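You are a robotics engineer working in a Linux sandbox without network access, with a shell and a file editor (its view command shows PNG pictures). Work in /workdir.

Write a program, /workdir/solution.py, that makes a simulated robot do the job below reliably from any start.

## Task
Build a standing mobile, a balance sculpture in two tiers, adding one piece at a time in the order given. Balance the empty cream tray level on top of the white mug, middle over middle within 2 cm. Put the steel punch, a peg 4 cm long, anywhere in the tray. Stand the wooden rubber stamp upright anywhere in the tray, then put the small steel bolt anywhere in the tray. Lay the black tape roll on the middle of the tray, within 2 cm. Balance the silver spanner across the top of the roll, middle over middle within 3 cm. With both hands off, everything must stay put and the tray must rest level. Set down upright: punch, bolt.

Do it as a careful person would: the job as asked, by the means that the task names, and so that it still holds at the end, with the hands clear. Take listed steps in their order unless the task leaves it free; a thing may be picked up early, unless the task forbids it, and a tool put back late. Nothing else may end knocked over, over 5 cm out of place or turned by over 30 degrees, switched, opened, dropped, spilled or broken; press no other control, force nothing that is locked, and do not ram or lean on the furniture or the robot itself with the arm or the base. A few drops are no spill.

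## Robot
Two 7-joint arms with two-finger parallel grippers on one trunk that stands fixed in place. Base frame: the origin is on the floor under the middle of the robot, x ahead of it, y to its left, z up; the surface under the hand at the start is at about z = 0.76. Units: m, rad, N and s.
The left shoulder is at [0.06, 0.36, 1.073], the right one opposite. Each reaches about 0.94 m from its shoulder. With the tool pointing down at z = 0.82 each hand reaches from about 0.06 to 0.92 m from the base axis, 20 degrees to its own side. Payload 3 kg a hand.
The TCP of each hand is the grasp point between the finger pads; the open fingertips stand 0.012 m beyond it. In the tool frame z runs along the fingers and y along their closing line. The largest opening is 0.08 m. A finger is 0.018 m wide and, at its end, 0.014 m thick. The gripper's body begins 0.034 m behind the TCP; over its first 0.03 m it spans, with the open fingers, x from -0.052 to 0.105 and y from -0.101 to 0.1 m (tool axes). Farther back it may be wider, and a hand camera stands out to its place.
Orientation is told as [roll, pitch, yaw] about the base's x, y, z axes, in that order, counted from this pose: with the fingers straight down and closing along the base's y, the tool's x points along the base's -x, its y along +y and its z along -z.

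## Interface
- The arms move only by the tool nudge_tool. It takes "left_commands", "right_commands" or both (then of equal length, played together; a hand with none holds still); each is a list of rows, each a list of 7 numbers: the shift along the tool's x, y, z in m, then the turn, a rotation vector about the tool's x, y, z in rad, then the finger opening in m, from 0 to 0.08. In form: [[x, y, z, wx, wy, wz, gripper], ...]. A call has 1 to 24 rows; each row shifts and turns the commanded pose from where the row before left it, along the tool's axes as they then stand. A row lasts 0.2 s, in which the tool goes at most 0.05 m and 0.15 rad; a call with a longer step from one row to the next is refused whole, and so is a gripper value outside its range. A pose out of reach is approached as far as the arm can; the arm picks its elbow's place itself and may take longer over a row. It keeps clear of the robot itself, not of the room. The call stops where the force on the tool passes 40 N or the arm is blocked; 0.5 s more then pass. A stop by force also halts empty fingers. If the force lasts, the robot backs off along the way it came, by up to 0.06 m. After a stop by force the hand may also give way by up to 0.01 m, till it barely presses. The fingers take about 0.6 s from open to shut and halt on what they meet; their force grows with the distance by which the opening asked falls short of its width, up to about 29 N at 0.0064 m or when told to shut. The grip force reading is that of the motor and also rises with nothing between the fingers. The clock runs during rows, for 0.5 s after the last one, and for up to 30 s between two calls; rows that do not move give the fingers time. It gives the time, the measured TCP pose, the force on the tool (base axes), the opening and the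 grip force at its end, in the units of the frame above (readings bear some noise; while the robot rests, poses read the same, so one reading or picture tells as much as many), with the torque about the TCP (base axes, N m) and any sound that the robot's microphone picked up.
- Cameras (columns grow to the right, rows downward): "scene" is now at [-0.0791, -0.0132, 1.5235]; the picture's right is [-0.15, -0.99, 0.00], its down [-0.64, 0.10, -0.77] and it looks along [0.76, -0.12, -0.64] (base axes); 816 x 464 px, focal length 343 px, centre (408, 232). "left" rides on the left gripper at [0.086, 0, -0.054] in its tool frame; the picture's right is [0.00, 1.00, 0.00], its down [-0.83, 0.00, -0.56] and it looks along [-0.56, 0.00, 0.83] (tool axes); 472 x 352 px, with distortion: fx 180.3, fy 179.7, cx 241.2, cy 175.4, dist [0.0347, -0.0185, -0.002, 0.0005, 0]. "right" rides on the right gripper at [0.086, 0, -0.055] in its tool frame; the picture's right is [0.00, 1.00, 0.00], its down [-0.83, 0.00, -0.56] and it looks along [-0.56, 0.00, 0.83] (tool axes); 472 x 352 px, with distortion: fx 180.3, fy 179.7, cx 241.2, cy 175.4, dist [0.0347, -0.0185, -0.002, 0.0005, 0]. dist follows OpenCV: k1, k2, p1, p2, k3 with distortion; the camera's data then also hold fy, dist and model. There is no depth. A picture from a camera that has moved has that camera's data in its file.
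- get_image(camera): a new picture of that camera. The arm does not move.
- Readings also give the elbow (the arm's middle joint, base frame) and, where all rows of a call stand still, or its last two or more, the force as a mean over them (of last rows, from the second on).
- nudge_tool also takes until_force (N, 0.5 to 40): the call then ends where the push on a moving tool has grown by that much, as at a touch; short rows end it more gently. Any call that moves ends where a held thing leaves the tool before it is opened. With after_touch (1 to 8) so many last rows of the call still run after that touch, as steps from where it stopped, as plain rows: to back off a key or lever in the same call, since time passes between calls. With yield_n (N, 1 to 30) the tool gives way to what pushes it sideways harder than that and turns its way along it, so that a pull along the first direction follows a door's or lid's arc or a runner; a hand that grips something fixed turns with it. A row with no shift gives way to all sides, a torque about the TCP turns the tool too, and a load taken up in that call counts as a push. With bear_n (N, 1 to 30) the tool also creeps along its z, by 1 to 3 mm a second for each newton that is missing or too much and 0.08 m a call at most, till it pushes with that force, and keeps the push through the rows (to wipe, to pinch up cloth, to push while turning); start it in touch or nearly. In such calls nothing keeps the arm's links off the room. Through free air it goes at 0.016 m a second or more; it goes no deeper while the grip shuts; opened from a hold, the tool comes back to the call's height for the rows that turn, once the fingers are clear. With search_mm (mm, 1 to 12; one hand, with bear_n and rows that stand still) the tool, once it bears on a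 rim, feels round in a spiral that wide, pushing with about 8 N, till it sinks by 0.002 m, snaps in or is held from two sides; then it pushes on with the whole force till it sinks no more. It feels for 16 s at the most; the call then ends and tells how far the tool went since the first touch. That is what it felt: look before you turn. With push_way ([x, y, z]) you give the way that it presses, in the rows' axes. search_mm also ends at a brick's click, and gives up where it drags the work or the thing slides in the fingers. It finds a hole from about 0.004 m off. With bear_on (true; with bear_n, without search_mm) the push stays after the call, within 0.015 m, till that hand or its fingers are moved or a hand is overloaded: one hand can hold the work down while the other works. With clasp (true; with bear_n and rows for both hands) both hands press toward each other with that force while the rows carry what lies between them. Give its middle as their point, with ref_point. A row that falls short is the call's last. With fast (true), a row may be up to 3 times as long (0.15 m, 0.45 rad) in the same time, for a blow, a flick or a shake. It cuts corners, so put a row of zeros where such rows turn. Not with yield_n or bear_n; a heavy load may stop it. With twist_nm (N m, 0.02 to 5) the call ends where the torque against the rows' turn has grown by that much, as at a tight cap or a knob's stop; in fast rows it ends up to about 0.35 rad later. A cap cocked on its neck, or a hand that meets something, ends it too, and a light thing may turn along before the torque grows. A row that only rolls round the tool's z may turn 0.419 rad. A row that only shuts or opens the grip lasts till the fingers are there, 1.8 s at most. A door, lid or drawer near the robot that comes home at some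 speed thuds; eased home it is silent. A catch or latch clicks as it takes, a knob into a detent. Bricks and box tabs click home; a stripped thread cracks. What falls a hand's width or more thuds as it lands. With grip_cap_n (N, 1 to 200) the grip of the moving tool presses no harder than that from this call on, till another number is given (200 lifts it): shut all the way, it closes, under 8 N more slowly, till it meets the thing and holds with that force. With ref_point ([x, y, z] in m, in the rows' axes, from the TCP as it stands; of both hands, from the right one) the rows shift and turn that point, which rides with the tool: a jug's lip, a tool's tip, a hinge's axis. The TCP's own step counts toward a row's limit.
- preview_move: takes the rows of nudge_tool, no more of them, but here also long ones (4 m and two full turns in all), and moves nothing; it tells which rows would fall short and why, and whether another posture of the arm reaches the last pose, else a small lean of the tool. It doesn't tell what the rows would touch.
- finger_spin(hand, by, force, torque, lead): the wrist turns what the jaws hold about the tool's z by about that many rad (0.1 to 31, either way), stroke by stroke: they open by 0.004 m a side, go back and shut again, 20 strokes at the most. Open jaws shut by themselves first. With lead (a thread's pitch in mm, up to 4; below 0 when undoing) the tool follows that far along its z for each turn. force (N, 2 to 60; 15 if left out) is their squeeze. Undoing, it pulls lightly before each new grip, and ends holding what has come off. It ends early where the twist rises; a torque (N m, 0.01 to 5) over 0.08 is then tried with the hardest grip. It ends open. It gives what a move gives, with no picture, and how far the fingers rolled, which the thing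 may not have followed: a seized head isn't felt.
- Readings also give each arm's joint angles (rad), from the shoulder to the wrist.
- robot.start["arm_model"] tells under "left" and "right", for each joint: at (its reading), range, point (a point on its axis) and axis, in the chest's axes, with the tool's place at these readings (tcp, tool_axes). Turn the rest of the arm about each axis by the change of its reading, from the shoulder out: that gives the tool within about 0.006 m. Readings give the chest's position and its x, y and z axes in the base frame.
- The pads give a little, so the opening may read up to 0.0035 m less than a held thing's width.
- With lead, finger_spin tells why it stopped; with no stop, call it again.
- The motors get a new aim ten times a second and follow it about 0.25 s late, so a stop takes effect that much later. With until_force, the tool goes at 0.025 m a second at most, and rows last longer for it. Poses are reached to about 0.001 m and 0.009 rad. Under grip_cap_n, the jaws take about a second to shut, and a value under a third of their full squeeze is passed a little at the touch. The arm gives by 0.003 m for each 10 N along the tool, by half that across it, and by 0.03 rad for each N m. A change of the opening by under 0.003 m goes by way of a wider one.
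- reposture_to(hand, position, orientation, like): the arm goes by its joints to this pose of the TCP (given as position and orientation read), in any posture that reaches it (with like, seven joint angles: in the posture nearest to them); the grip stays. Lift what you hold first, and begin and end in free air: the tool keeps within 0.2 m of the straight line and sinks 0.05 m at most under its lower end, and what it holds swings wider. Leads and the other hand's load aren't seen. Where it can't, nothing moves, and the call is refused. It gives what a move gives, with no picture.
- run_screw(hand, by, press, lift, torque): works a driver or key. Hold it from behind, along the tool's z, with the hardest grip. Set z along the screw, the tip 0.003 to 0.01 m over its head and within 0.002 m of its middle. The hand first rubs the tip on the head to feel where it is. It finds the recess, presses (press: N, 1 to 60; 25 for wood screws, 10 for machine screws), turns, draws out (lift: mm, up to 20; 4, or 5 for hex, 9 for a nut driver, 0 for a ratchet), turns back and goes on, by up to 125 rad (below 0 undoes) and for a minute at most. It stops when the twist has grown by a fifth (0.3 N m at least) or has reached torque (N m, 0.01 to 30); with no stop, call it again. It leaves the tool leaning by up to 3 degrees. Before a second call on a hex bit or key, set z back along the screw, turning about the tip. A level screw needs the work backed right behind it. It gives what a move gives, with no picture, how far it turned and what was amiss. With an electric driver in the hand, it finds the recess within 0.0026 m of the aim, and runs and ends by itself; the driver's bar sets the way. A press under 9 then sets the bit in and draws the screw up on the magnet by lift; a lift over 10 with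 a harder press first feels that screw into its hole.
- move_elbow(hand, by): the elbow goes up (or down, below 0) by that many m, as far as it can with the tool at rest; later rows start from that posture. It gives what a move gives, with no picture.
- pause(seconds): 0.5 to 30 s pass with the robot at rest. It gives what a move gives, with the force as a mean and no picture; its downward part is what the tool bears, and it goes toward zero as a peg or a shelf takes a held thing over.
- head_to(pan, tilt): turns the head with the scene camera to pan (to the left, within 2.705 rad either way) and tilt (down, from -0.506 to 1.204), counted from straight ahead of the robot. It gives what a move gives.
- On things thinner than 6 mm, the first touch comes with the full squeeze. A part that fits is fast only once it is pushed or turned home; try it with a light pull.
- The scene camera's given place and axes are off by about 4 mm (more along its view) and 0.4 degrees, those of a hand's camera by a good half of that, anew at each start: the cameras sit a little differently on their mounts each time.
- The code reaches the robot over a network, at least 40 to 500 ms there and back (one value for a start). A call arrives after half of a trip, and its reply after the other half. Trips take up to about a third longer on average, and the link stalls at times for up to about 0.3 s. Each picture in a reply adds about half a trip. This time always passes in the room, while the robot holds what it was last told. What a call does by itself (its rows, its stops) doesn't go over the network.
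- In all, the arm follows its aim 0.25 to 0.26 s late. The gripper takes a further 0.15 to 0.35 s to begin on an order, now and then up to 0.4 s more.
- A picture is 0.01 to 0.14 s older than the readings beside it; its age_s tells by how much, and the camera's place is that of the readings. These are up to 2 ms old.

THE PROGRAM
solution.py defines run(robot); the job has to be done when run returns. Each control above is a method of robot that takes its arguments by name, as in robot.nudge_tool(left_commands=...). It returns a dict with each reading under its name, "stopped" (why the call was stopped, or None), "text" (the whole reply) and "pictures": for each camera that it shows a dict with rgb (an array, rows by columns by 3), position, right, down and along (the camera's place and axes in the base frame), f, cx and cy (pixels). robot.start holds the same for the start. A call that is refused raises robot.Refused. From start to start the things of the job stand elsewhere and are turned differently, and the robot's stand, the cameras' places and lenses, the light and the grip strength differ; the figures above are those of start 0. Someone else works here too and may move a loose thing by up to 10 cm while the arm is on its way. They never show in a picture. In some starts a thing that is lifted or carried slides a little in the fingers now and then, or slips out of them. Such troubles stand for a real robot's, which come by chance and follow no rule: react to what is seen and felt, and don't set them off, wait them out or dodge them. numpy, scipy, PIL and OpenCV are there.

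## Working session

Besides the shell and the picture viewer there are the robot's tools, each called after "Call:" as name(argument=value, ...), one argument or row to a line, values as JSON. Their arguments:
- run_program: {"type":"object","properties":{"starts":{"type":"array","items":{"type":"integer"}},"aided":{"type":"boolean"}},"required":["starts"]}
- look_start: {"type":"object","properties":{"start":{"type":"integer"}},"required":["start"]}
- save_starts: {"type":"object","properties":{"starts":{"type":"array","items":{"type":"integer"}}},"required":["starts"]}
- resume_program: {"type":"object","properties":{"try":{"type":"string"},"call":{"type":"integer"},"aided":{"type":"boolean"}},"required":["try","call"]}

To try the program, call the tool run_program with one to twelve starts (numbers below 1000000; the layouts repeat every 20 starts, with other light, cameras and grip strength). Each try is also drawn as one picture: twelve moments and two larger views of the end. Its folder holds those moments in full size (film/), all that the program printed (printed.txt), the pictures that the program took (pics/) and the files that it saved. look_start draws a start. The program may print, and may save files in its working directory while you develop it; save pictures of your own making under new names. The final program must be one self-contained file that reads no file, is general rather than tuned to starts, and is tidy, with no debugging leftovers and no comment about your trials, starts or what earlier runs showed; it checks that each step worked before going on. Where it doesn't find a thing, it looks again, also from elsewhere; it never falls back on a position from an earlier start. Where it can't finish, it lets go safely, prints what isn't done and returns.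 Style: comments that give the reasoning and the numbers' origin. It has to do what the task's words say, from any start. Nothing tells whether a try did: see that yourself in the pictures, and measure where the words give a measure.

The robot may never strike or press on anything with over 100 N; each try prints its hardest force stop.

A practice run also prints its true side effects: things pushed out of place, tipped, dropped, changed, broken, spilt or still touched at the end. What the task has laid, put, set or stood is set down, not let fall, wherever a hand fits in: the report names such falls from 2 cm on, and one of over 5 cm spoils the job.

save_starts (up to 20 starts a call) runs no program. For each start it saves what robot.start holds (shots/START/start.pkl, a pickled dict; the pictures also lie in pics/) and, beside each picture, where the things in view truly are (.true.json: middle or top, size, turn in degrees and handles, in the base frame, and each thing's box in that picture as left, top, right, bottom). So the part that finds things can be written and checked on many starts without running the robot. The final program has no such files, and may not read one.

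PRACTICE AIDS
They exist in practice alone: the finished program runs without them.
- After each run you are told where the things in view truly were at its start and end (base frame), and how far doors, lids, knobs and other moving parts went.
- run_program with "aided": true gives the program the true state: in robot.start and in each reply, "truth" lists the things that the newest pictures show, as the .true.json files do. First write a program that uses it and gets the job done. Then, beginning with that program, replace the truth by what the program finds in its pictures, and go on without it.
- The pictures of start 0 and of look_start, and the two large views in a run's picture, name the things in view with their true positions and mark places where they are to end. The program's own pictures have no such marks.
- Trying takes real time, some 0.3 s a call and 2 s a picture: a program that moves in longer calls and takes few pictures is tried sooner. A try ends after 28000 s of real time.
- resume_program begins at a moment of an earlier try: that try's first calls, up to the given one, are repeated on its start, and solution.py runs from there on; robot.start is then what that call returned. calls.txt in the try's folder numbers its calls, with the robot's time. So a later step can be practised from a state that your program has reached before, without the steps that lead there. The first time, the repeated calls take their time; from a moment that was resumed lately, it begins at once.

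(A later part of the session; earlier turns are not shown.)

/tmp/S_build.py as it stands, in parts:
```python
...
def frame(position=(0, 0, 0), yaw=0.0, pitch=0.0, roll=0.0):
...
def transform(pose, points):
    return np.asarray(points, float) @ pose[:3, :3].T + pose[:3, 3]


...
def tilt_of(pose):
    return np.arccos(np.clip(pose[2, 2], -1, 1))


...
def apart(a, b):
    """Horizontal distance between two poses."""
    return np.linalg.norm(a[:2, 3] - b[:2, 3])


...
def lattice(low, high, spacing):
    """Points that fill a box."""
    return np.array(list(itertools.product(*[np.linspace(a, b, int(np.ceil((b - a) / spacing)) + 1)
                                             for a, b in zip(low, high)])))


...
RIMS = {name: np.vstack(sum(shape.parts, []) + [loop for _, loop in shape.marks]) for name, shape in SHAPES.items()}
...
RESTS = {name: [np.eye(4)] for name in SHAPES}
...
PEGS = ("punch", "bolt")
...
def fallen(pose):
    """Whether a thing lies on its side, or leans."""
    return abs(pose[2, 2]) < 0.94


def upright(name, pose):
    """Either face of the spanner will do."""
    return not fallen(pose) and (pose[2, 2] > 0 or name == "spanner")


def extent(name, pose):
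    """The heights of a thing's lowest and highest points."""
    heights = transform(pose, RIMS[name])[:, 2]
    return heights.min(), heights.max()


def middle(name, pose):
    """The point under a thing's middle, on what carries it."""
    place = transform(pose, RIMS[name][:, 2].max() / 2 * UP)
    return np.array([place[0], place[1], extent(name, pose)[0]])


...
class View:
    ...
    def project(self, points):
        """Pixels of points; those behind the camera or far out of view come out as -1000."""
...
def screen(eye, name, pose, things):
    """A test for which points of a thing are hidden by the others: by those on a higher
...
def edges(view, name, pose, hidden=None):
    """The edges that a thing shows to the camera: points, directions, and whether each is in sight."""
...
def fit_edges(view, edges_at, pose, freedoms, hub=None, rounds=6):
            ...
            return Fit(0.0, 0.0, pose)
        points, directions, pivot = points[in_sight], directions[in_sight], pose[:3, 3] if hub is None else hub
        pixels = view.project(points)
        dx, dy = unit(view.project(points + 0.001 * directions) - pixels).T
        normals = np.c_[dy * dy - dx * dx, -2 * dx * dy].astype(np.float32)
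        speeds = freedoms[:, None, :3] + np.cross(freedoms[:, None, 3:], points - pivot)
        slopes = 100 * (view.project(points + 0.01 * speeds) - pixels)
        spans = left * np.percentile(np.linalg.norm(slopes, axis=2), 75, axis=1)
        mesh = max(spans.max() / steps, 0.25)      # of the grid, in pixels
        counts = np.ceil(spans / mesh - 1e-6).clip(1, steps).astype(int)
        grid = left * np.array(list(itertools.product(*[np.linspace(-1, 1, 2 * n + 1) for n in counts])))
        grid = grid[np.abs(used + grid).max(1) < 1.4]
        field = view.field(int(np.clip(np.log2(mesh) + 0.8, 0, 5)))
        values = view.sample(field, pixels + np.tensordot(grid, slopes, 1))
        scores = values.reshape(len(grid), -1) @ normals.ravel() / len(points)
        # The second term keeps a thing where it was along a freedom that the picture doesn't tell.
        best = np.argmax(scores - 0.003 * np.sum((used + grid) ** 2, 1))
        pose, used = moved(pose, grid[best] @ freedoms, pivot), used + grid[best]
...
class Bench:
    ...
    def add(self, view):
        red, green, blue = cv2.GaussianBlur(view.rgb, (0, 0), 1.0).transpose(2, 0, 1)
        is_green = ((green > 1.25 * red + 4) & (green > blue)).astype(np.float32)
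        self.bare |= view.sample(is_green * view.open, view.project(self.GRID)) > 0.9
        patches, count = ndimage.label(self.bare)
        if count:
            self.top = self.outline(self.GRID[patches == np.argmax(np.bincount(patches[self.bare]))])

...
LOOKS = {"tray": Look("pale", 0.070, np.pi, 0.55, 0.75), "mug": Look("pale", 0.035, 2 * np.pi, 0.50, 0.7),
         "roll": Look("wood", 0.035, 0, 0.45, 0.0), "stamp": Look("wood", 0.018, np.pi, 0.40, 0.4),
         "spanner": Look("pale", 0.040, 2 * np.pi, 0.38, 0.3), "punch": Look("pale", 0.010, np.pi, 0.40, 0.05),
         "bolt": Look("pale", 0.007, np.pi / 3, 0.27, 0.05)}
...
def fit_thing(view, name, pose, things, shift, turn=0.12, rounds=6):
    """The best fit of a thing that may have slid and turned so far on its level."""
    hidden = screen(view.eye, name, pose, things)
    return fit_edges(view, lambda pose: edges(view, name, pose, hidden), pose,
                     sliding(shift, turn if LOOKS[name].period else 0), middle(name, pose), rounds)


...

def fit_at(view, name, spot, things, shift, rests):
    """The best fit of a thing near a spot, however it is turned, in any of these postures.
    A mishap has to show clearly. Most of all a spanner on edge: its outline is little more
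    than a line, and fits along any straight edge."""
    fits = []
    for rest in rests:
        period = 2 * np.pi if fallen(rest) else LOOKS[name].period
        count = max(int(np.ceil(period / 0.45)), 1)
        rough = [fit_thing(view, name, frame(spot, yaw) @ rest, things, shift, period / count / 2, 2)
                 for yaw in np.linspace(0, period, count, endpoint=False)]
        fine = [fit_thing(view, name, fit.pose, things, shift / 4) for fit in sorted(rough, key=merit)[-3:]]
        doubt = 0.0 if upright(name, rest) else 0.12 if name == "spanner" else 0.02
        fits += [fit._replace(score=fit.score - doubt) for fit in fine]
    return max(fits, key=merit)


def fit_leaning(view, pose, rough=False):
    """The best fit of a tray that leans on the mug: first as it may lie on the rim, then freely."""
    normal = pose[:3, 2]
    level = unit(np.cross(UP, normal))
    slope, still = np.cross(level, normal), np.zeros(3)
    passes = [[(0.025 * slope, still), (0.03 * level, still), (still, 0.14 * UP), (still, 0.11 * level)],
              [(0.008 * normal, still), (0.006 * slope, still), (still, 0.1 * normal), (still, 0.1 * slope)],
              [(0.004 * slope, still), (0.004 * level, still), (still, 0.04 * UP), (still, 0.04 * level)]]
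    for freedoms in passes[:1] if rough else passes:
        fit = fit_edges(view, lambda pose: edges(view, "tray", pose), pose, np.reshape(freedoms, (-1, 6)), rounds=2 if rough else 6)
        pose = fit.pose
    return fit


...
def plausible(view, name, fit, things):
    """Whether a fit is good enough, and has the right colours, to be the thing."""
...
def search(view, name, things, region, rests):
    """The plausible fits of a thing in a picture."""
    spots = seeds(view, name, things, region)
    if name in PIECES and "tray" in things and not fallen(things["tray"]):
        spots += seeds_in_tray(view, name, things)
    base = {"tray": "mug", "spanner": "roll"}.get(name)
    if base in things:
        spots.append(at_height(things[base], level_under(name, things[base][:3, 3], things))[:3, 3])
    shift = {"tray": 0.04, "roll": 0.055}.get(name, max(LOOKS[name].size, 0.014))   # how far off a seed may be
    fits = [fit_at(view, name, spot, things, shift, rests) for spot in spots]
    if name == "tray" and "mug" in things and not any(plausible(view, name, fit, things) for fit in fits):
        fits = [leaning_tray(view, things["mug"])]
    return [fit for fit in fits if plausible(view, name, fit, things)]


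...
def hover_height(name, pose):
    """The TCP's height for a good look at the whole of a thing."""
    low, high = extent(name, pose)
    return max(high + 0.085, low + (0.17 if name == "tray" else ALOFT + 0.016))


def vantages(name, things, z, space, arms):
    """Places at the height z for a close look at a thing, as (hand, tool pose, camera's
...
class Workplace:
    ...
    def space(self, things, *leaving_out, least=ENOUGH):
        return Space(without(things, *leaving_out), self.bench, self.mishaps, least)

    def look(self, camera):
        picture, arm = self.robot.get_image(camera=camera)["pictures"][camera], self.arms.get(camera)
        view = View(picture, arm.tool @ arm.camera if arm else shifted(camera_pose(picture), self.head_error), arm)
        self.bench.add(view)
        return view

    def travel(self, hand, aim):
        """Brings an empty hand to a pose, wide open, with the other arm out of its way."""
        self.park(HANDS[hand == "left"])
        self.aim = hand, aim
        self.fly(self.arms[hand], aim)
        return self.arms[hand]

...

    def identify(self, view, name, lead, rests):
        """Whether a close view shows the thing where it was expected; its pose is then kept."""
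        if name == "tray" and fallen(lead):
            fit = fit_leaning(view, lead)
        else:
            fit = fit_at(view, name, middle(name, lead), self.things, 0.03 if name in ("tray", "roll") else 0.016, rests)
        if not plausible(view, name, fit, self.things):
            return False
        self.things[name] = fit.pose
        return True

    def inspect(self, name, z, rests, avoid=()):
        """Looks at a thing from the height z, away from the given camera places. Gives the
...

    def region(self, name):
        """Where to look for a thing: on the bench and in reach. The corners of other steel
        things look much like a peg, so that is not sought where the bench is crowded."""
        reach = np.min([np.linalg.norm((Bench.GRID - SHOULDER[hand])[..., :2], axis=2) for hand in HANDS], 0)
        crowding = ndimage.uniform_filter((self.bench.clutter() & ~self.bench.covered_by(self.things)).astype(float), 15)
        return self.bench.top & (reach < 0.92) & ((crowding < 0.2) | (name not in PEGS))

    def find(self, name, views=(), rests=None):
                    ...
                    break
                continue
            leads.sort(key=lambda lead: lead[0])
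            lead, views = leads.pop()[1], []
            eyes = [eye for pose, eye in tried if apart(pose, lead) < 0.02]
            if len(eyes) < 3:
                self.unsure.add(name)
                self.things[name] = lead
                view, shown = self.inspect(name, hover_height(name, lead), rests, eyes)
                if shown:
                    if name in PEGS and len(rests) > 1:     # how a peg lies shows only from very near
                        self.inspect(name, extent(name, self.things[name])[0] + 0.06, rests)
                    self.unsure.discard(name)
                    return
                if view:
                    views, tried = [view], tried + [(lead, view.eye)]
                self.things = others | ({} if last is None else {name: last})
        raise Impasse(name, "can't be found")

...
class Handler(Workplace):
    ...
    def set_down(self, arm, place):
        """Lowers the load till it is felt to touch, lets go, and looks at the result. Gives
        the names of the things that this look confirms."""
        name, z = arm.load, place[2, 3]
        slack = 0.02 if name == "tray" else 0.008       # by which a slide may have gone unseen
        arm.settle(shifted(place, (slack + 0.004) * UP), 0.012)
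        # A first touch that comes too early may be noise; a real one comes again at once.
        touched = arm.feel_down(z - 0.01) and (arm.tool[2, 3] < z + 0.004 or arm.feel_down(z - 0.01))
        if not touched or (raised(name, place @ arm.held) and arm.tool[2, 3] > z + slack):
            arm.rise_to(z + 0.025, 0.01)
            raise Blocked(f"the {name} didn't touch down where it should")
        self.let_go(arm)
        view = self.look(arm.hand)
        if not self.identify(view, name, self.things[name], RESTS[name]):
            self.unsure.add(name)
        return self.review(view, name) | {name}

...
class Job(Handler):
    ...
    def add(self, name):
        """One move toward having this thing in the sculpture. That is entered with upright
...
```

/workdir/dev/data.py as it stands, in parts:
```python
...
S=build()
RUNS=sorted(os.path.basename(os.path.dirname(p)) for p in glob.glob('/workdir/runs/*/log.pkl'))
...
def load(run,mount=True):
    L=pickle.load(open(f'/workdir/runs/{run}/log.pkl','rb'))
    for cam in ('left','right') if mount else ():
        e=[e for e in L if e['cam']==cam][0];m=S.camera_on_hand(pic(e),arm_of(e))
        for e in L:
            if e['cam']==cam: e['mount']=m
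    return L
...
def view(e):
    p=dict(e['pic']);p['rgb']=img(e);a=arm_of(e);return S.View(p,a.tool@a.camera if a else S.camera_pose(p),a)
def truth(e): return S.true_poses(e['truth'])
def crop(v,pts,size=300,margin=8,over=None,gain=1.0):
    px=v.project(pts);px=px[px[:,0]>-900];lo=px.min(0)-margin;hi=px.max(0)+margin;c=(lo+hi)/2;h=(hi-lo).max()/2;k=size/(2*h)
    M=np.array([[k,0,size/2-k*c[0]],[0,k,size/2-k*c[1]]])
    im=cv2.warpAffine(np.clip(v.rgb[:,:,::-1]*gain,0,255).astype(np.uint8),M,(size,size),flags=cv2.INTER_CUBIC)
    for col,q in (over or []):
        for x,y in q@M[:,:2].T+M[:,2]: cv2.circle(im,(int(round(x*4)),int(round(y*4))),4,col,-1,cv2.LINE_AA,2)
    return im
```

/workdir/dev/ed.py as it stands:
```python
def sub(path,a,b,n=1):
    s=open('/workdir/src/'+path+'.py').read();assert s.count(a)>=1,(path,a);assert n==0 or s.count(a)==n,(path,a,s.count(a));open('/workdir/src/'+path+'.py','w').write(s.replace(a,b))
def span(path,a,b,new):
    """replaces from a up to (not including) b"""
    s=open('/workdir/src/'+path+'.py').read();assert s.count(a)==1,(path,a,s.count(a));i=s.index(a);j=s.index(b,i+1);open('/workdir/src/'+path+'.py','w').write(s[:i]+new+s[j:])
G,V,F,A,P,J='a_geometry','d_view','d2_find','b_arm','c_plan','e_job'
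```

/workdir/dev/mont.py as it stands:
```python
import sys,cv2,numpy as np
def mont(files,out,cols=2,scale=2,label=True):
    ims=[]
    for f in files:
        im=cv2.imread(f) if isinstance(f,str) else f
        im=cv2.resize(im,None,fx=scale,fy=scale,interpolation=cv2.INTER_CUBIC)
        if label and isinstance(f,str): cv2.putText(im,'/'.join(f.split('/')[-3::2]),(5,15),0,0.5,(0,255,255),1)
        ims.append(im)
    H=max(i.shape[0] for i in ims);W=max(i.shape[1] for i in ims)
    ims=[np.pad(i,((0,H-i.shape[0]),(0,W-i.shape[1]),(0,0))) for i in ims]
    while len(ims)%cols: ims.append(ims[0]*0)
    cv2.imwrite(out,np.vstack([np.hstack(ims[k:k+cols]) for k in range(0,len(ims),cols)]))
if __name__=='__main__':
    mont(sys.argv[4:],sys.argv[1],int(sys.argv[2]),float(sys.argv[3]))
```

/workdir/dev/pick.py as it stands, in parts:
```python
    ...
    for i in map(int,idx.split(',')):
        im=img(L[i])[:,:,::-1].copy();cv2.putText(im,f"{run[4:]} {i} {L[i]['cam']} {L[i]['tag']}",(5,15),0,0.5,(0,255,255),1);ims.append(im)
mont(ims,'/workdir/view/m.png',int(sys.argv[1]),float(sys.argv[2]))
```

View /workdir/view/m.png

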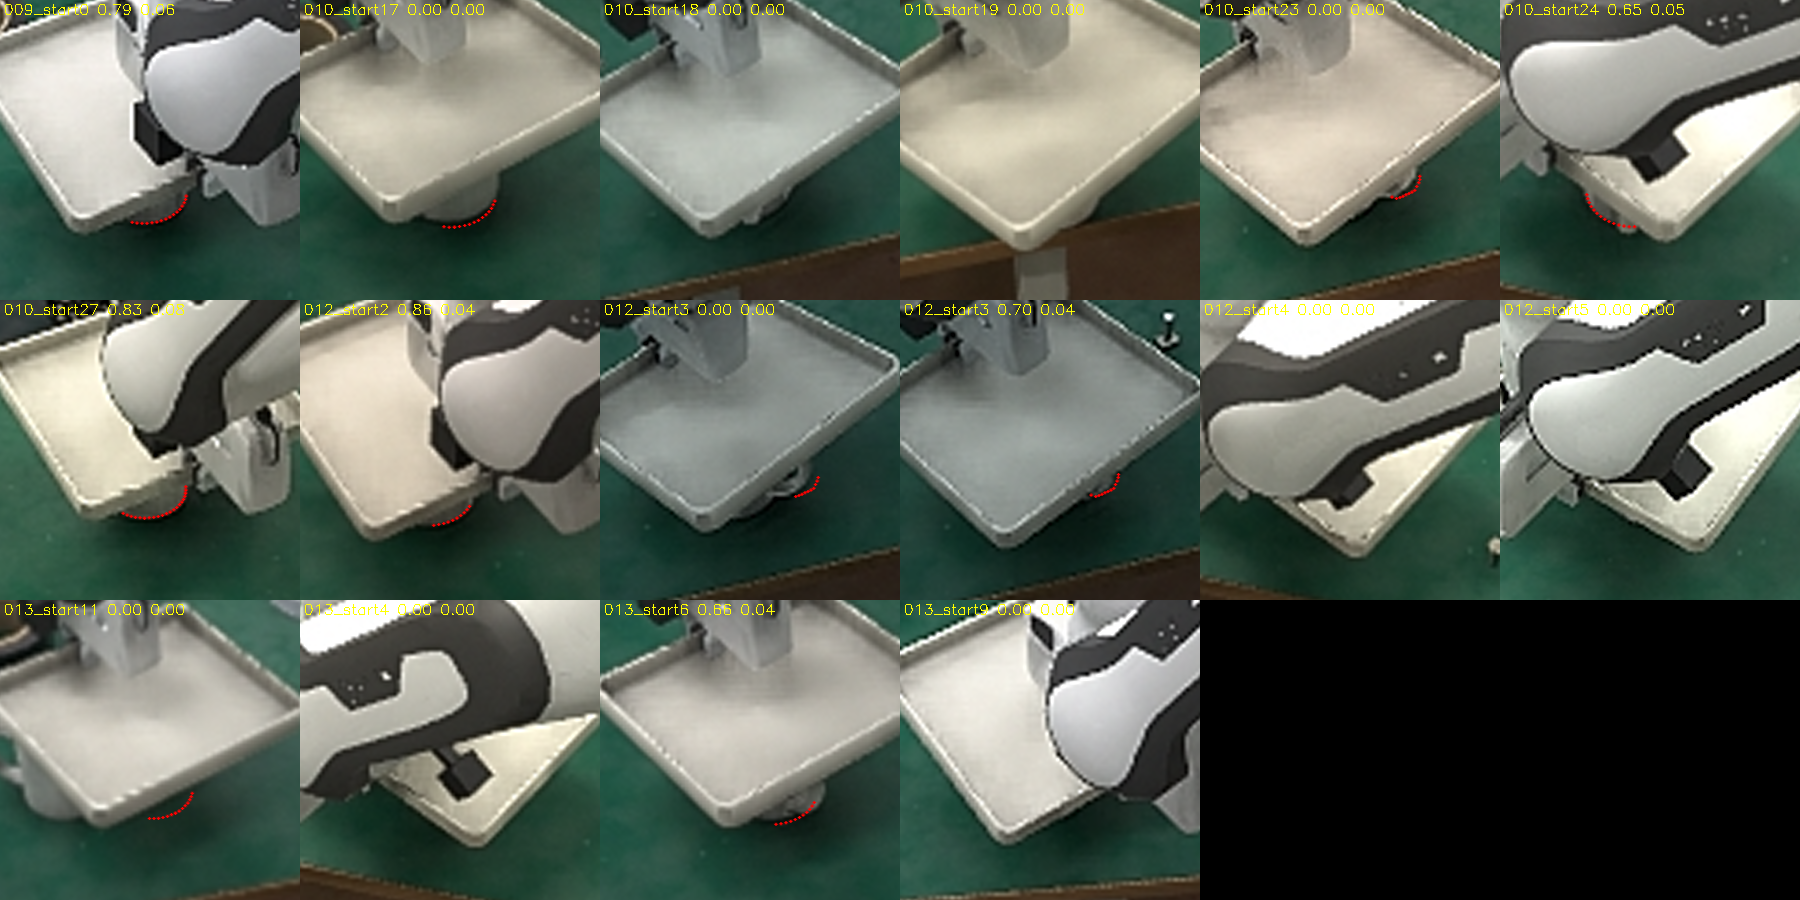

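```bash
cd /workdir/dev; export OMP_NUM_THREADS=1; python - <<'E'
from data import *
np.set_printoptions(precision=3,suppress=True,linewidth=150)
seen=set()
for run in RUNS:
    L=load(run,False);last={};lay=int(run.split('start')[1])%20
    for i,e in enumerate(L):
        T=truth(e)
        if lay not in seen and 'mug' in T and 'tray' in T: seen.add(lay);print('layout',lay,'mug',T['mug'][0][:2,3],'tray',T['tray'][0][:2,3])
        for n,(p,t) in T.items():
            if n in last and t<3 and abs(p[2,3]-0.76)<0.002 and abs(last[n][2,3]-0.76)<0.002 and S.apart(p,last[n])>0.035:
                r=e['read'];d=min(np.linalg.norm(np.array(r[h+'_position'])-p[:3,3]) for h in S.HANDS)
                if 'check_hold' not in e['tag'] and 'set_down' not in e['tag'] or n=='mug': print('    ',run,i,e['tag'],'|',n,'moved %.3f'%S.apart(p,last[n]),'t=%.0f'%r['time'])
            last[n]=p
E
```

```text
layout 0 mug [ 0.646 -0.011] tray [ 0.605 -0.278]
     005_start0 16 near tray | tray moved 0.053 t=88
layout 1 mug [ 0.637 -0.115] tray [ 0.573 -0.336]
layout 10 mug [ 0.704 -0.142] tray [ 0.626 -0.38 ]
layout 16 mug [ 0.381 -0.516] tray [ 0.046 -0.807]
layout 7 mug [ 0.67  -0.194] tray [ 0.529 -0.411]
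layout 8 mug [ 0.637 -0.304] tray [ 0.592 -0.466]
layout 2 mug [ 0.596 -0.002] tray [ 0.537 -0.407]
layout 3 mug [ 0.49  -0.138] tray [ 0.536 -0.456]
layout 4 mug [0.506 0.124] tray [ 0.51  -0.358]
layout 5 mug [0.581 0.016] tray [ 0.601 -0.386]
     006_start25 45 near spanner | spanner moved 0.068 t=278
layout 6 mug [ 0.581 -0.07 ] tray [ 0.644 -0.313]
     006_start26 52 near roll | roll moved 0.101 t=283
layout 9 mug [ 0.551 -0.054] tray [ 0.586 -0.465]
layout 11 mug [ 0.572 -0.128] tray [ 0.559 -0.3  ]
layout 12 mug [ 0.535 -0.105] tray [ 0.667 -0.354]
     006_start32 23 near tray | tray moved 0.080 t=124
layout 13 mug [ 0.544 -0.083] tray [ 0.556 -0.467]
layout 14 mug [ 0.61  -0.225] tray [ 0.543 -0.473]
layout 15 mug [ 0.676 -0.142] tray [ 0.63  -0.456]
     006_start35 53 near roll | roll moved 0.052 t=282
layout 17 mug [ 0.606 -0.022] tray [ 0.523 -0.363]
layout 18 mug [ 0.524 -0.145] tray [ 0.539 -0.319]
layout 19 mug [ 0.476 -0.112] tray [ 0.577 -0.428]
     010_start23 23 sight:tray take | tray moved 0.058 t=144
     010_start24 63 sight:roll take | roll moved 0.066 t=406
     010_start27 68 sight:spanner take | spanner moved 0.093 t=451
     013_start11 10 inspect:roll find | mug moved 0.076 t=58
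     013_start4 116 sight:spanner take | spanner moved 0.088 t=735
     013_start9 32 sight:tray take | tray moved 0.092 t=240
```

```bash
cd /workdir/dev; export OMP_NUM_THREADS=1; cat > pg.py <<'E'
from data import *
import sys
ims=[]
for spec in sys.argv[2:]:
  run,idx=spec.split(':');L=load(run);name=sys.argv[1]
  for i in map(int,idx.split(',')):
    e=L[i];v=view(e);th=e['things'];T=truth(e)[name][0]
    fits=[S.fit_at(v,name,S.middle(name,th[name]),th,0.016,[r]) for r in S.RESTS[name]]
    f0=S.fit_thing(v,name,th[name],th,0.008)
    print(run,i,e['tag'],'dist %.2f'%np.linalg.norm(v.eye-T[:3,3]),'track %.2f %.2f'%(f0.score,f0.seen),[(round(f.score,2),round(f.seen,2),round(S.apart(f.pose,T)*1000)) for f in fits])
    pts=S.transform(T,S.lattice([-.02,-.02,0],[.02,.02,.03],0.1))
    ims.append(crop(v,pts,250,2))
    f=max(fits,key=S.merit);ov=[]
    for col,g in (((0,255,0),fits[0]),((0,0,255),f)):
        p,d,ins=S.edges(v,name,g.pose,S.screen(v.eye,name,g.pose,th));ov.append((col,v.project(p[ins])))
    im=crop(v,pts,250,2,ov);cv2.putText(im,f'{run[4:]} {i}',(3,14),0,0.5,(255,0,0));ims.append(im)
mont(ims,'/workdir/view/m.png',6,1.0)
E
python pg.py bolt 013_start9:69,79,80,93,111,112,115,116,124,125,156,158,159,185,200,201
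```

```text
013_start9 69 set_down:bolt add dist 0.19 track 0.43 1.00 [(np.float32(0.43), np.float64(1.0), 1), (np.float32(0.36), np.float64(1.0), 5), (np.float32(0.28), np.float64(1.0), 10)]
013_start9 79 inspect:bolt find dist 0.19 track 0.61 1.00 [(np.float32(0.62), np.float64(1.0), 0), (np.float32(0.45), np.float64(1.0), 6), (np.float32(0.32), np.float64(1.0), 5)]
013_start9 80 inspect:bolt find dist 0.15 track 0.53 1.00 [(np.float32(0.53), np.float64(1.0), 2), (np.float32(0.43), np.float64(1.0), 26), (np.float32(0.31), np.float64(1.0), 5)]
013_start9 93 set_down:bolt add dist 0.19 track 0.43 1.00 [(np.float32(0.43), np.float64(1.0), 2), (np.float32(0.31), np.float64(1.0), 5), (np.float32(0.3), np.float64(1.0), 10)]
013_start9 111 inspect:bolt find dist 0.19 track 0.33 1.00 [(np.float32(0.31), np.float64(1.0), 32), (np.float32(0.39), np.float64(1.0), 5), (np.float32(0.3), np.float64(1.0), 25)]
013_start9 112 inspect:bolt find dist 0.19 track 0.35 1.00 [(np.float32(0.3), np.float64(1.0), 39), (np.float32(0.33), np.float64(1.0), 5), (np.float32(0.29), np.float64(1.0), 27)]
013_start9 115 inspect:bolt find dist 0.20 track 0.16 1.00 [(np.float32(0.32), np.float64(1.0), 22), (np.float32(0.26), np.float64(1.0), 5), (np.float32(0.2), np.float64(1.0), 28)]
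013_start9 116 inspect:bolt find dist 0.20 track 0.30 1.00 [(np.float32(0.31), np.float64(1.0), 28), (np.float32(0.33), np.float64(1.0), 6), (np.float32(0.27), np.float64(1.0), 34)]
013_start9 124 inspect:bolt find dist 0.20 track 0.20 1.00 [(np.float32(0.44), np.float64(1.0), 2), (np.float32(0.37), np.float64(1.0), 5), (np.float32(0.33), np.float64(1.0), 10)]
013_start9 125 inspect:bolt find dist 0.14 track 0.52 1.00 [(np.float32(0.56), np.float64(1.0), 1), (np.float32(0.52), np.float64(1.0), 5), (np.float32(0.3), np.float64(1.0), 16)]
013_start9 156 set_down:bolt add dist 0.19 track 0.44 1.00 [(np.float32(0.35), np.float64(1.0), 7), (np.float32(0.26), np.float64(1.0), 4), (np.float32(0.35), np.float64(1.0), 9)]
013_start9 158 inspect:bolt find dist 0.19 track 0.32 1.00 [(np.float32(0.52), np.float64(1.0), 1), (np.float32(0.44), np.float64(1.0), 6), (np.float32(0.3), np.float64(1.0), 4)]
013_start9 159 inspect:bolt find dist 0.14 track 0.53 1.00 [(np.float32(0.54), np.float64(1.0), 1), (np.float32(0.58), np.float64(1.0), 5), (np.float32(0.21), np.float64(1.0), 12)]
013_start9 185 set_down:bolt add dist 0.19 track 0.57 1.00 [(np.float32(0.57), np.float64(1.0), 1), (np.float32(0.52), np.float64(1.0), 5), (np.float32(0.26), np.float64(1.0), 11)]
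013_start9 200 inspect:bolt find dist 0.19 track 0.44 1.00 [(np.float32(0.44), np.float64(1.0), 1), (np.float32(0.3), np.float64(0.74), 2), (np.float32(0.26), np.float64(0.79), 11)]
013_start9 201 inspect:bolt find dist 0.20 track 0.44 1.00 [(np.float32(0.45), np.float64(1.0), 1), (np.float32(0.31), np.float64(0.75), 2), (np.float32(0.24), np.float64(0.9), 10)]
```

View /workdir/view/m.png

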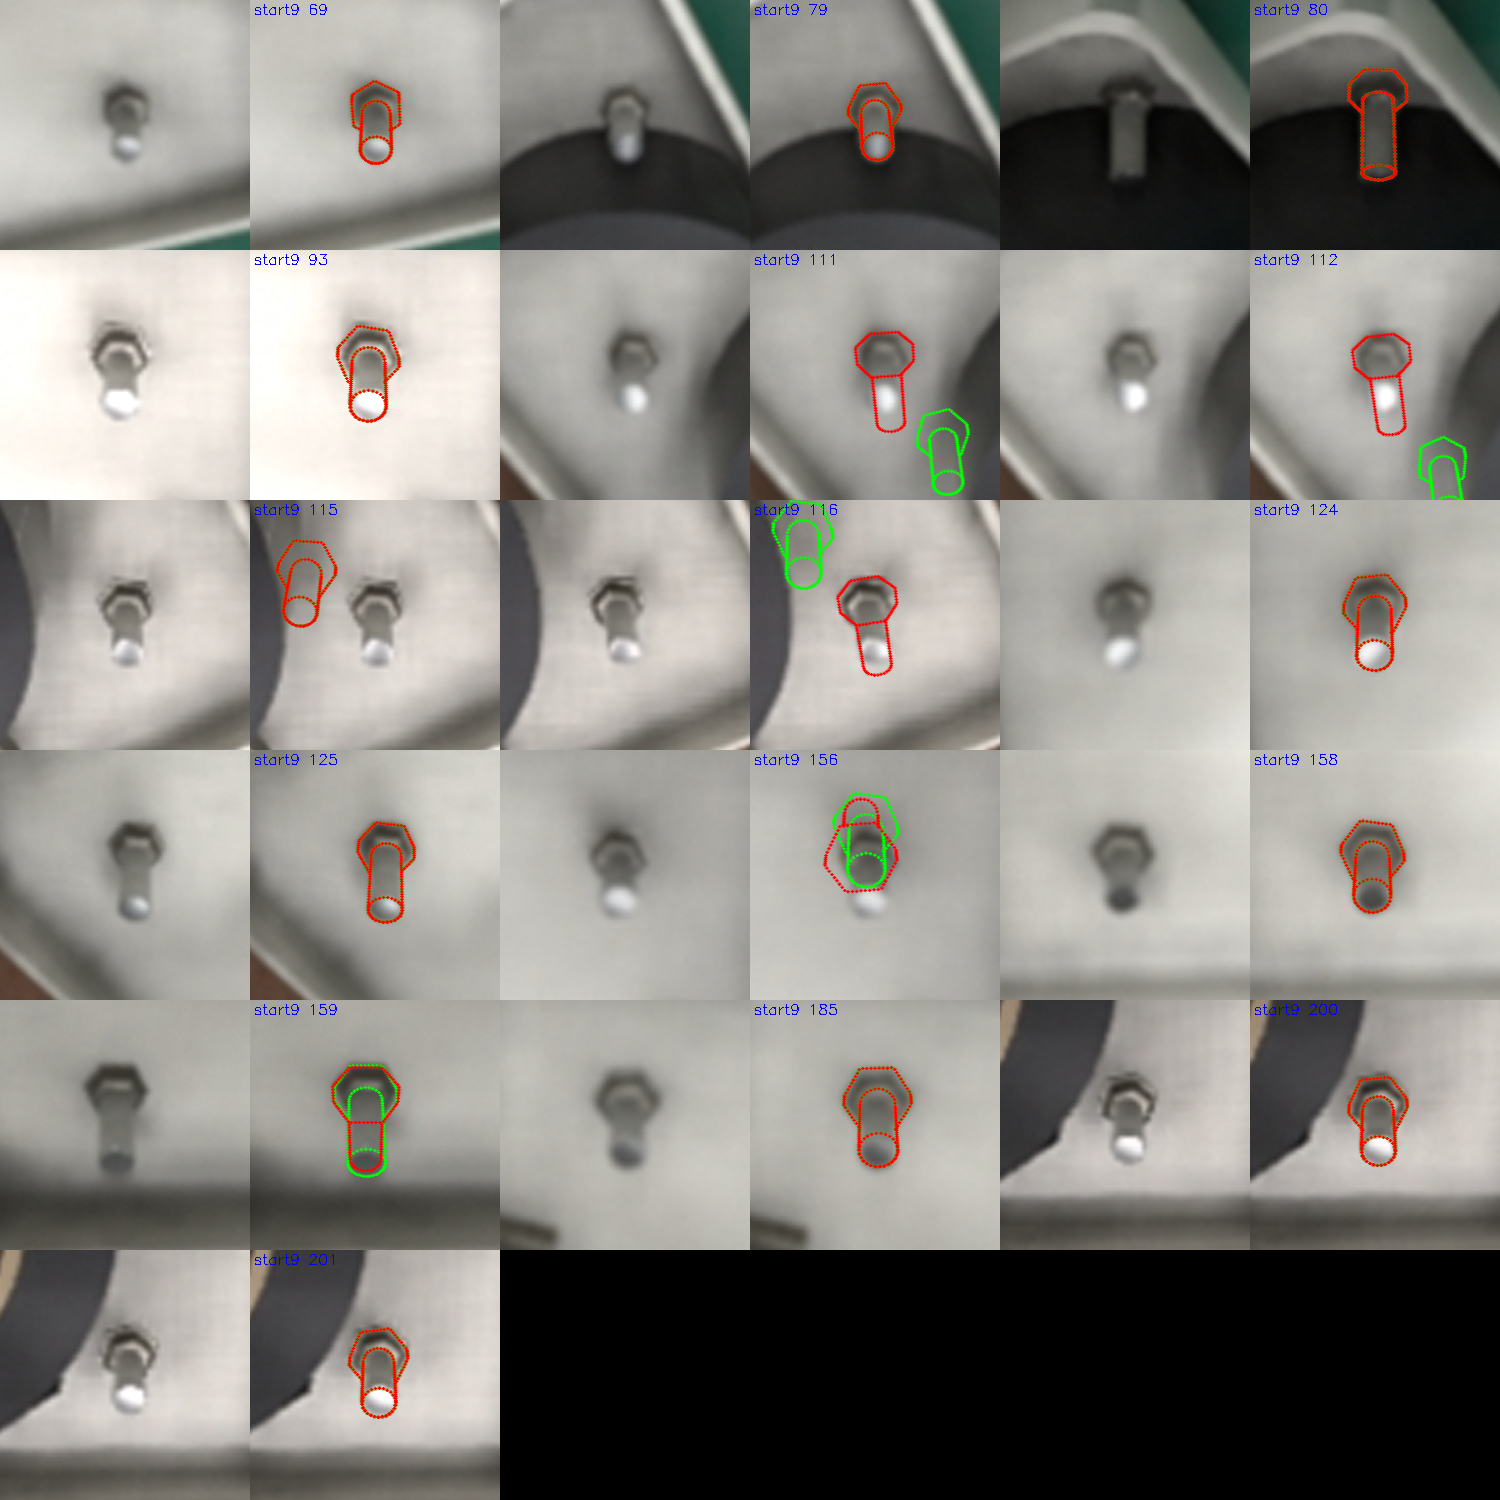

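```bash
cd /workdir/dev; export OMP_NUM_THREADS=1; rm -rf /tmp/src_backup_3; cp -r ../src /tmp/src_backup_3; cat > pb.py <<'E'
from data import *
import sys,time
# single-view peg posture benchmark
rng=np.random.default_rng(0);rows=[];t0=time.time()
for run in RUNS:
  if run<'009': continue
  L=load(run)
  for i,e in enumerate(L):
    for name in S.PEGS:
      if e['tag'].split(' ')[0] in ('inspect:'+name,'set_down:'+name) and name in e['things'] and name in truth(e):
        T,tilt=truth(e)[name];th=e['things'];c=T[:3,3]+S.RIMS[name][:,2].max()/2*S.UP
        if np.linalg.norm(S.middle(name,th[name])[:2]-c[:2])>0.012: continue
        v=view(e);spot=S.middle(name,th[name])+np.r_[rng.uniform(-.005,.005,2),0]
        f=S.fit_at(v,name,spot,th,0.016,S.RESTS[name])
        ok=abs(np.degrees(S.tilt_of(f.pose))-tilt)<25;d=np.linalg.norm(S.middle(name,f.pose)[:2]-c[:2])
        rows.append((ok and d<0.004))
        if not rows[-1]: print(run,i,e['tag'],'true',tilt,'got %.0f d %.0f score %.2f'%(np.degrees(S.tilt_of(f.pose)),d*1000,f.score),'raised' if spot[2]>0.8 else '')
print(sum(rows),len(rows),time.time()-t0)
E
python pb.py; python - <<'E'
from ed import *
sub(V,'''        mesh = max(spans.max() / steps, 0.25)      # of the grid, in pixels
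''','''        # A blur of more than a fourteenth of its size would wipe a small thing out.
        steps = int(np.clip(14 * spans.max() / np.ptp(pixels, axis=0).max(), steps, 3 * steps))
        mesh = max(spans.max() / steps, 0.25)      # of the grid, in pixels
''')
E
python pb.py
```

```text
012_start3 47 set_down:punch transfer true 102 got 0 d 8 score 0.38 
013_start4 92 inspect:bolt find true 0 got 96 d 5 score 0.60 raised
013_start4 95 inspect:bolt find true 0 got 96 d 8 score 0.41 raised
013_start4 98 inspect:bolt find true 0 got 96 d 6 score 0.60 raised
013_start6 80 inspect:bolt find true 95 got 0 d 9 score 0.46 
013_start6 83 inspect:bolt find true 95 got 0 d 7 score 0.39 
013_start9 111 inspect:bolt find true 0 got 96 d 8 score 0.39 raised
013_start9 112 inspect:bolt find true 0 got 96 d 8 score 0.33 raised
013_start9 115 inspect:bolt find true 0 got 0 d 22 score 0.31 raised
013_start9 156 set_down:bolt add true 0 got 0 d 7 score 0.35 raised
013_start9 159 inspect:bolt find true 0 got 96 d 8 score 0.58 raised
142 153 70.2196102142334
013_start4 92 inspect:bolt find true 0 got 96 d 5 score 0.60 raised
013_start4 95 inspect:bolt find true 0 got 96 d 7 score 0.40 raised
013_start4 98 inspect:bolt find true 0 got 96 d 6 score 0.60 raised
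013_start6 80 inspect:bolt find true 95 got 0 d 9 score 0.46 
013_start6 83 inspect:bolt find true 95 got 0 d 7 score 0.39 
013_start9 111 inspect:bolt find true 0 got 96 d 8 score 0.39 raised
013_start9 156 set_down:bolt add true 0 got 0 d 7 score 0.35 raised
013_start9 159 inspect:bolt find true 0 got 96 d 8 score 0.58 raised
145 153 89.30711603164673
```

```bash
cd /workdir/dev; export OMP_NUM_THREADS=1; python - <<'E'
from ed import *
span(F,'def fit_at(','def fit_leaning','''def poses_near(view, name, spot, things, shift, rests):
    """The best fitting poses of a thing near a spot, however it is turned: one in each posture."""
    for rest in rests:
        period = 2 * np.pi if fallen(rest) else LOOKS[name].period
        count = max(int(np.ceil(period / 0.45)), 1)
        rough = [fit_thing(view, name, frame(spot, yaw) @ rest, things, shift, period / count / 2, 2)
                 for yaw in np.linspace(0, period, count, endpoint=False)]
        fine = [fit_thing(view, name, fit.pose, things, shift / 4) for fit in sorted(rough, key=merit)[-3:]]
        yield max(fine, key=merit).pose


def best_fit(views, name, poses, things):
    """The pose that the views agree on best. A mishap has to show clearly; most of all a spanner
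    on edge, whose outline is little more than a line and fits along any straight edge."""
    def agreed(pose):
        fits = [fit_thing(view, name, pose, things, 0.002) for view in views]
        doubt = 0.0 if upright(name, pose) else 0.12 if name == "spanner" else 0.02
        return fits[-1]._replace(score=np.mean([fit.score for fit in fits]) - doubt)
    return max(map(agreed, poses), key=merit)


''')
sub(F,'''    fits = [fit_at(view, name, spot, things, shift, rests) for spot in spots]
''','''    fits = [best_fit([view], name, poses_near(view, name, spot, things, shift, rests), things) for spot in spots]
''')
span(J,'    def identify(','    def region(','''    def identify(self, views, name, rests):
        """Whether close views show the thing near where it was expected; its pose is then kept."""
        lead = self.things[name]
        if name == "tray" and fallen(lead):
            fit = fit_leaning(views[-1], lead)
        else:
            shift = 0.03 if name in ("tray", "roll") else 0.016
            poses = [pose for view in views
                     for pose in poses_near(view, name, middle(name, lead), self.things, shift, rests)]
            fit = best_fit(views, name, poses + [lead], self.things)
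        if not plausible(views[-1], name, fit, self.things):
            return False
        self.things[name] = fit.pose
        return True

    def close_view(self, name, z, avoid):
        """A look at a thing from the height z, away from the given camera places, or None."""
        for hand, tool, eye in vantages(name, self.things, z, self.space(self.things), self.arms):
            if all(np.linalg.norm((other - eye)[:2]) > 0.09 for other in avoid):
                return self.look(self.travel(hand, tool).hand)
        return None

    def confirm(self, view, name, rests):
        """Whether a close view shows the thing. From one side, a standing peg looks just like
        one that lies along the line of sight, so that takes a second view."""
        if not self.identify([view], name, rests):
            return False
        if name not in PEGS or len(rests) == 1:
            return True
        second = self.close_view(name, extent(name, self.things[name])[0] + 0.06, [view.eye])
        return not second or self.identify([view, second], name, rests)

''')
sub(J,'''                view, shown = self.inspect(name, hover_height(name, lead), rests, eyes)
                if shown:
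                    if name in PEGS and len(rests) > 1:     # how a peg lies shows only from very near
                        self.inspect(name, extent(name, self.things[name])[0] + 0.06, rests)
                    self.unsure.discard(name)
''','''                view = self.close_view(name, hover_height(name, lead), eyes)
                if view and self.confirm(view, name, rests):
                    self.unsure.discard(name)
''')
sub(J,'''        view = self.look(arm.hand)
        if not self.identify(view, name, self.things[name], RESTS[name]):
            self.unsure.add(name)
''','''        view, expected = self.look(arm.hand), self.things[name]
        if (not self.identify([view], name, RESTS[name]) or apart(self.things[name], expected) > 0.005
                or self.things[name][:3, 2] @ expected[:3, 2] < 0.9):
            self.unsure.add(name)
''')
E
grep -n "fit_at\|inspect" ../src/[a-e]*_*.py | grep -v job0
cat > pb2.py <<'E'
from data import *
import sys,time
# two-view peg posture benchmark; pairs of near views of an unmoved peg from different sides
rng=np.random.default_rng(0);rows=[];t0=time.time()
for run in RUNS:
  if run<'009': continue
  L=load(run)
  for name in S.PEGS:
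    prev=[]
    for i,e in enumerate(L):
      if e['tag'].split(' ')[0] in ('inspect:'+name,'close_view:'+name,'set_down:'+name,'sight:'+name) and name in e['things'] and name in truth(e):
        T,tilt=truth(e)[name];th=e['things'];c=T[:3,3]+S.RIMS[name][:,2].max()/2*S.UP
        if np.linalg.norm(S.middle(name,th[name])[:2]-c[:2])>0.012: continue
        v=view(e)
        if v.eye[2]-c[2]<0.085: continue
        prev=[p for p in prev if np.linalg.norm(p[1]-c)<0.001]
        for w,_,j in prev[::-1]:
          if np.linalg.norm((w.eye-v.eye)[:2])>0.09:
            spot=S.middle(name,th[name])+np.r_[rng.uniform(-.005,.005,2),0]
            f=S.best_fit([w,v],name,[p for u in (w,v) for p in S.poses_near(u,name,spot,th,0.016,S.RESTS[name])],th)
            ok=abs(np.degrees(S.tilt_of(f.pose))-tilt)<25;d=np.linalg.norm(S.middle(name,f.pose)[:2]-c[:2])
            rows.append((ok and d<0.004 and S.plausible(v,name,f,th)))
            if not rows[-1] or tilt>20: print(rows[-1],run,j,i,e['tag'],'true',tilt,'got %.0f d %.0f score %.2f'%(np.degrees(S.tilt_of(f.pose)),d*1000,f.score),'raised' if spot[2]>0.8 else '')
            break
        prev.append((v,c,i))
print(sum(rows),len(rows),time.time()-t0)
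E
python pb2.py
```

```text
True 012_start3 173 179 sight:bolt take true 180 got 180 d 2 score 0.63 raised
True 012_start3 173 180 sight:bolt take true 180 got 180 d 2 score 0.69 raised
True 012_start3 173 185 sight:bolt take true 180 got 180 d 2 score 0.64 raised
True 012_start3 173 186 sight:bolt take true 180 got 180 d 2 score 0.68 raised
True 012_start3 206 212 sight:bolt take true 180 got 180 d 1 score 0.56 raised
True 012_start3 206 213 sight:bolt take true 180 got 180 d 2 score 0.66 raised
True 012_start3 213 219 sight:bolt take true 180 got 180 d 1 score 0.66 raised
True 012_start3 213 221 sight:bolt take true 180 got 180 d 1 score 0.66 raised
True 012_start3 221 223 sight:bolt take true 180 got 180 d 1 score 0.64 raised
True 012_start3 221 224 sight:bolt take true 180 got 180 d 1 score 0.60 raised
True 012_start3 224 229 sight:bolt take true 180 got 180 d 1 score 0.60 raised
True 012_start3 224 230 sight:bolt take true 180 got 180 d 2 score 0.58 raised
True 012_start3 230 232 sight:bolt take true 180 got 180 d 0 score 0.63 raised
True 012_start3 230 233 sight:bolt take true 180 got 180 d 1 score 0.58 raised
True 013_start4 24 25 sight:punch take true 102 got 101 d 0 score 0.61 
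True 013_start6 84 85 sight:bolt take true 95 got 96 d 3 score 0.39 
True 013_start6 84 86 sight:bolt take true 95 got 96 d 3 score 0.41 
True 013_start6 84 87 sight:bolt take true 95 got 96 d 1 score 0.43 
80 80 152.17667078971863
```

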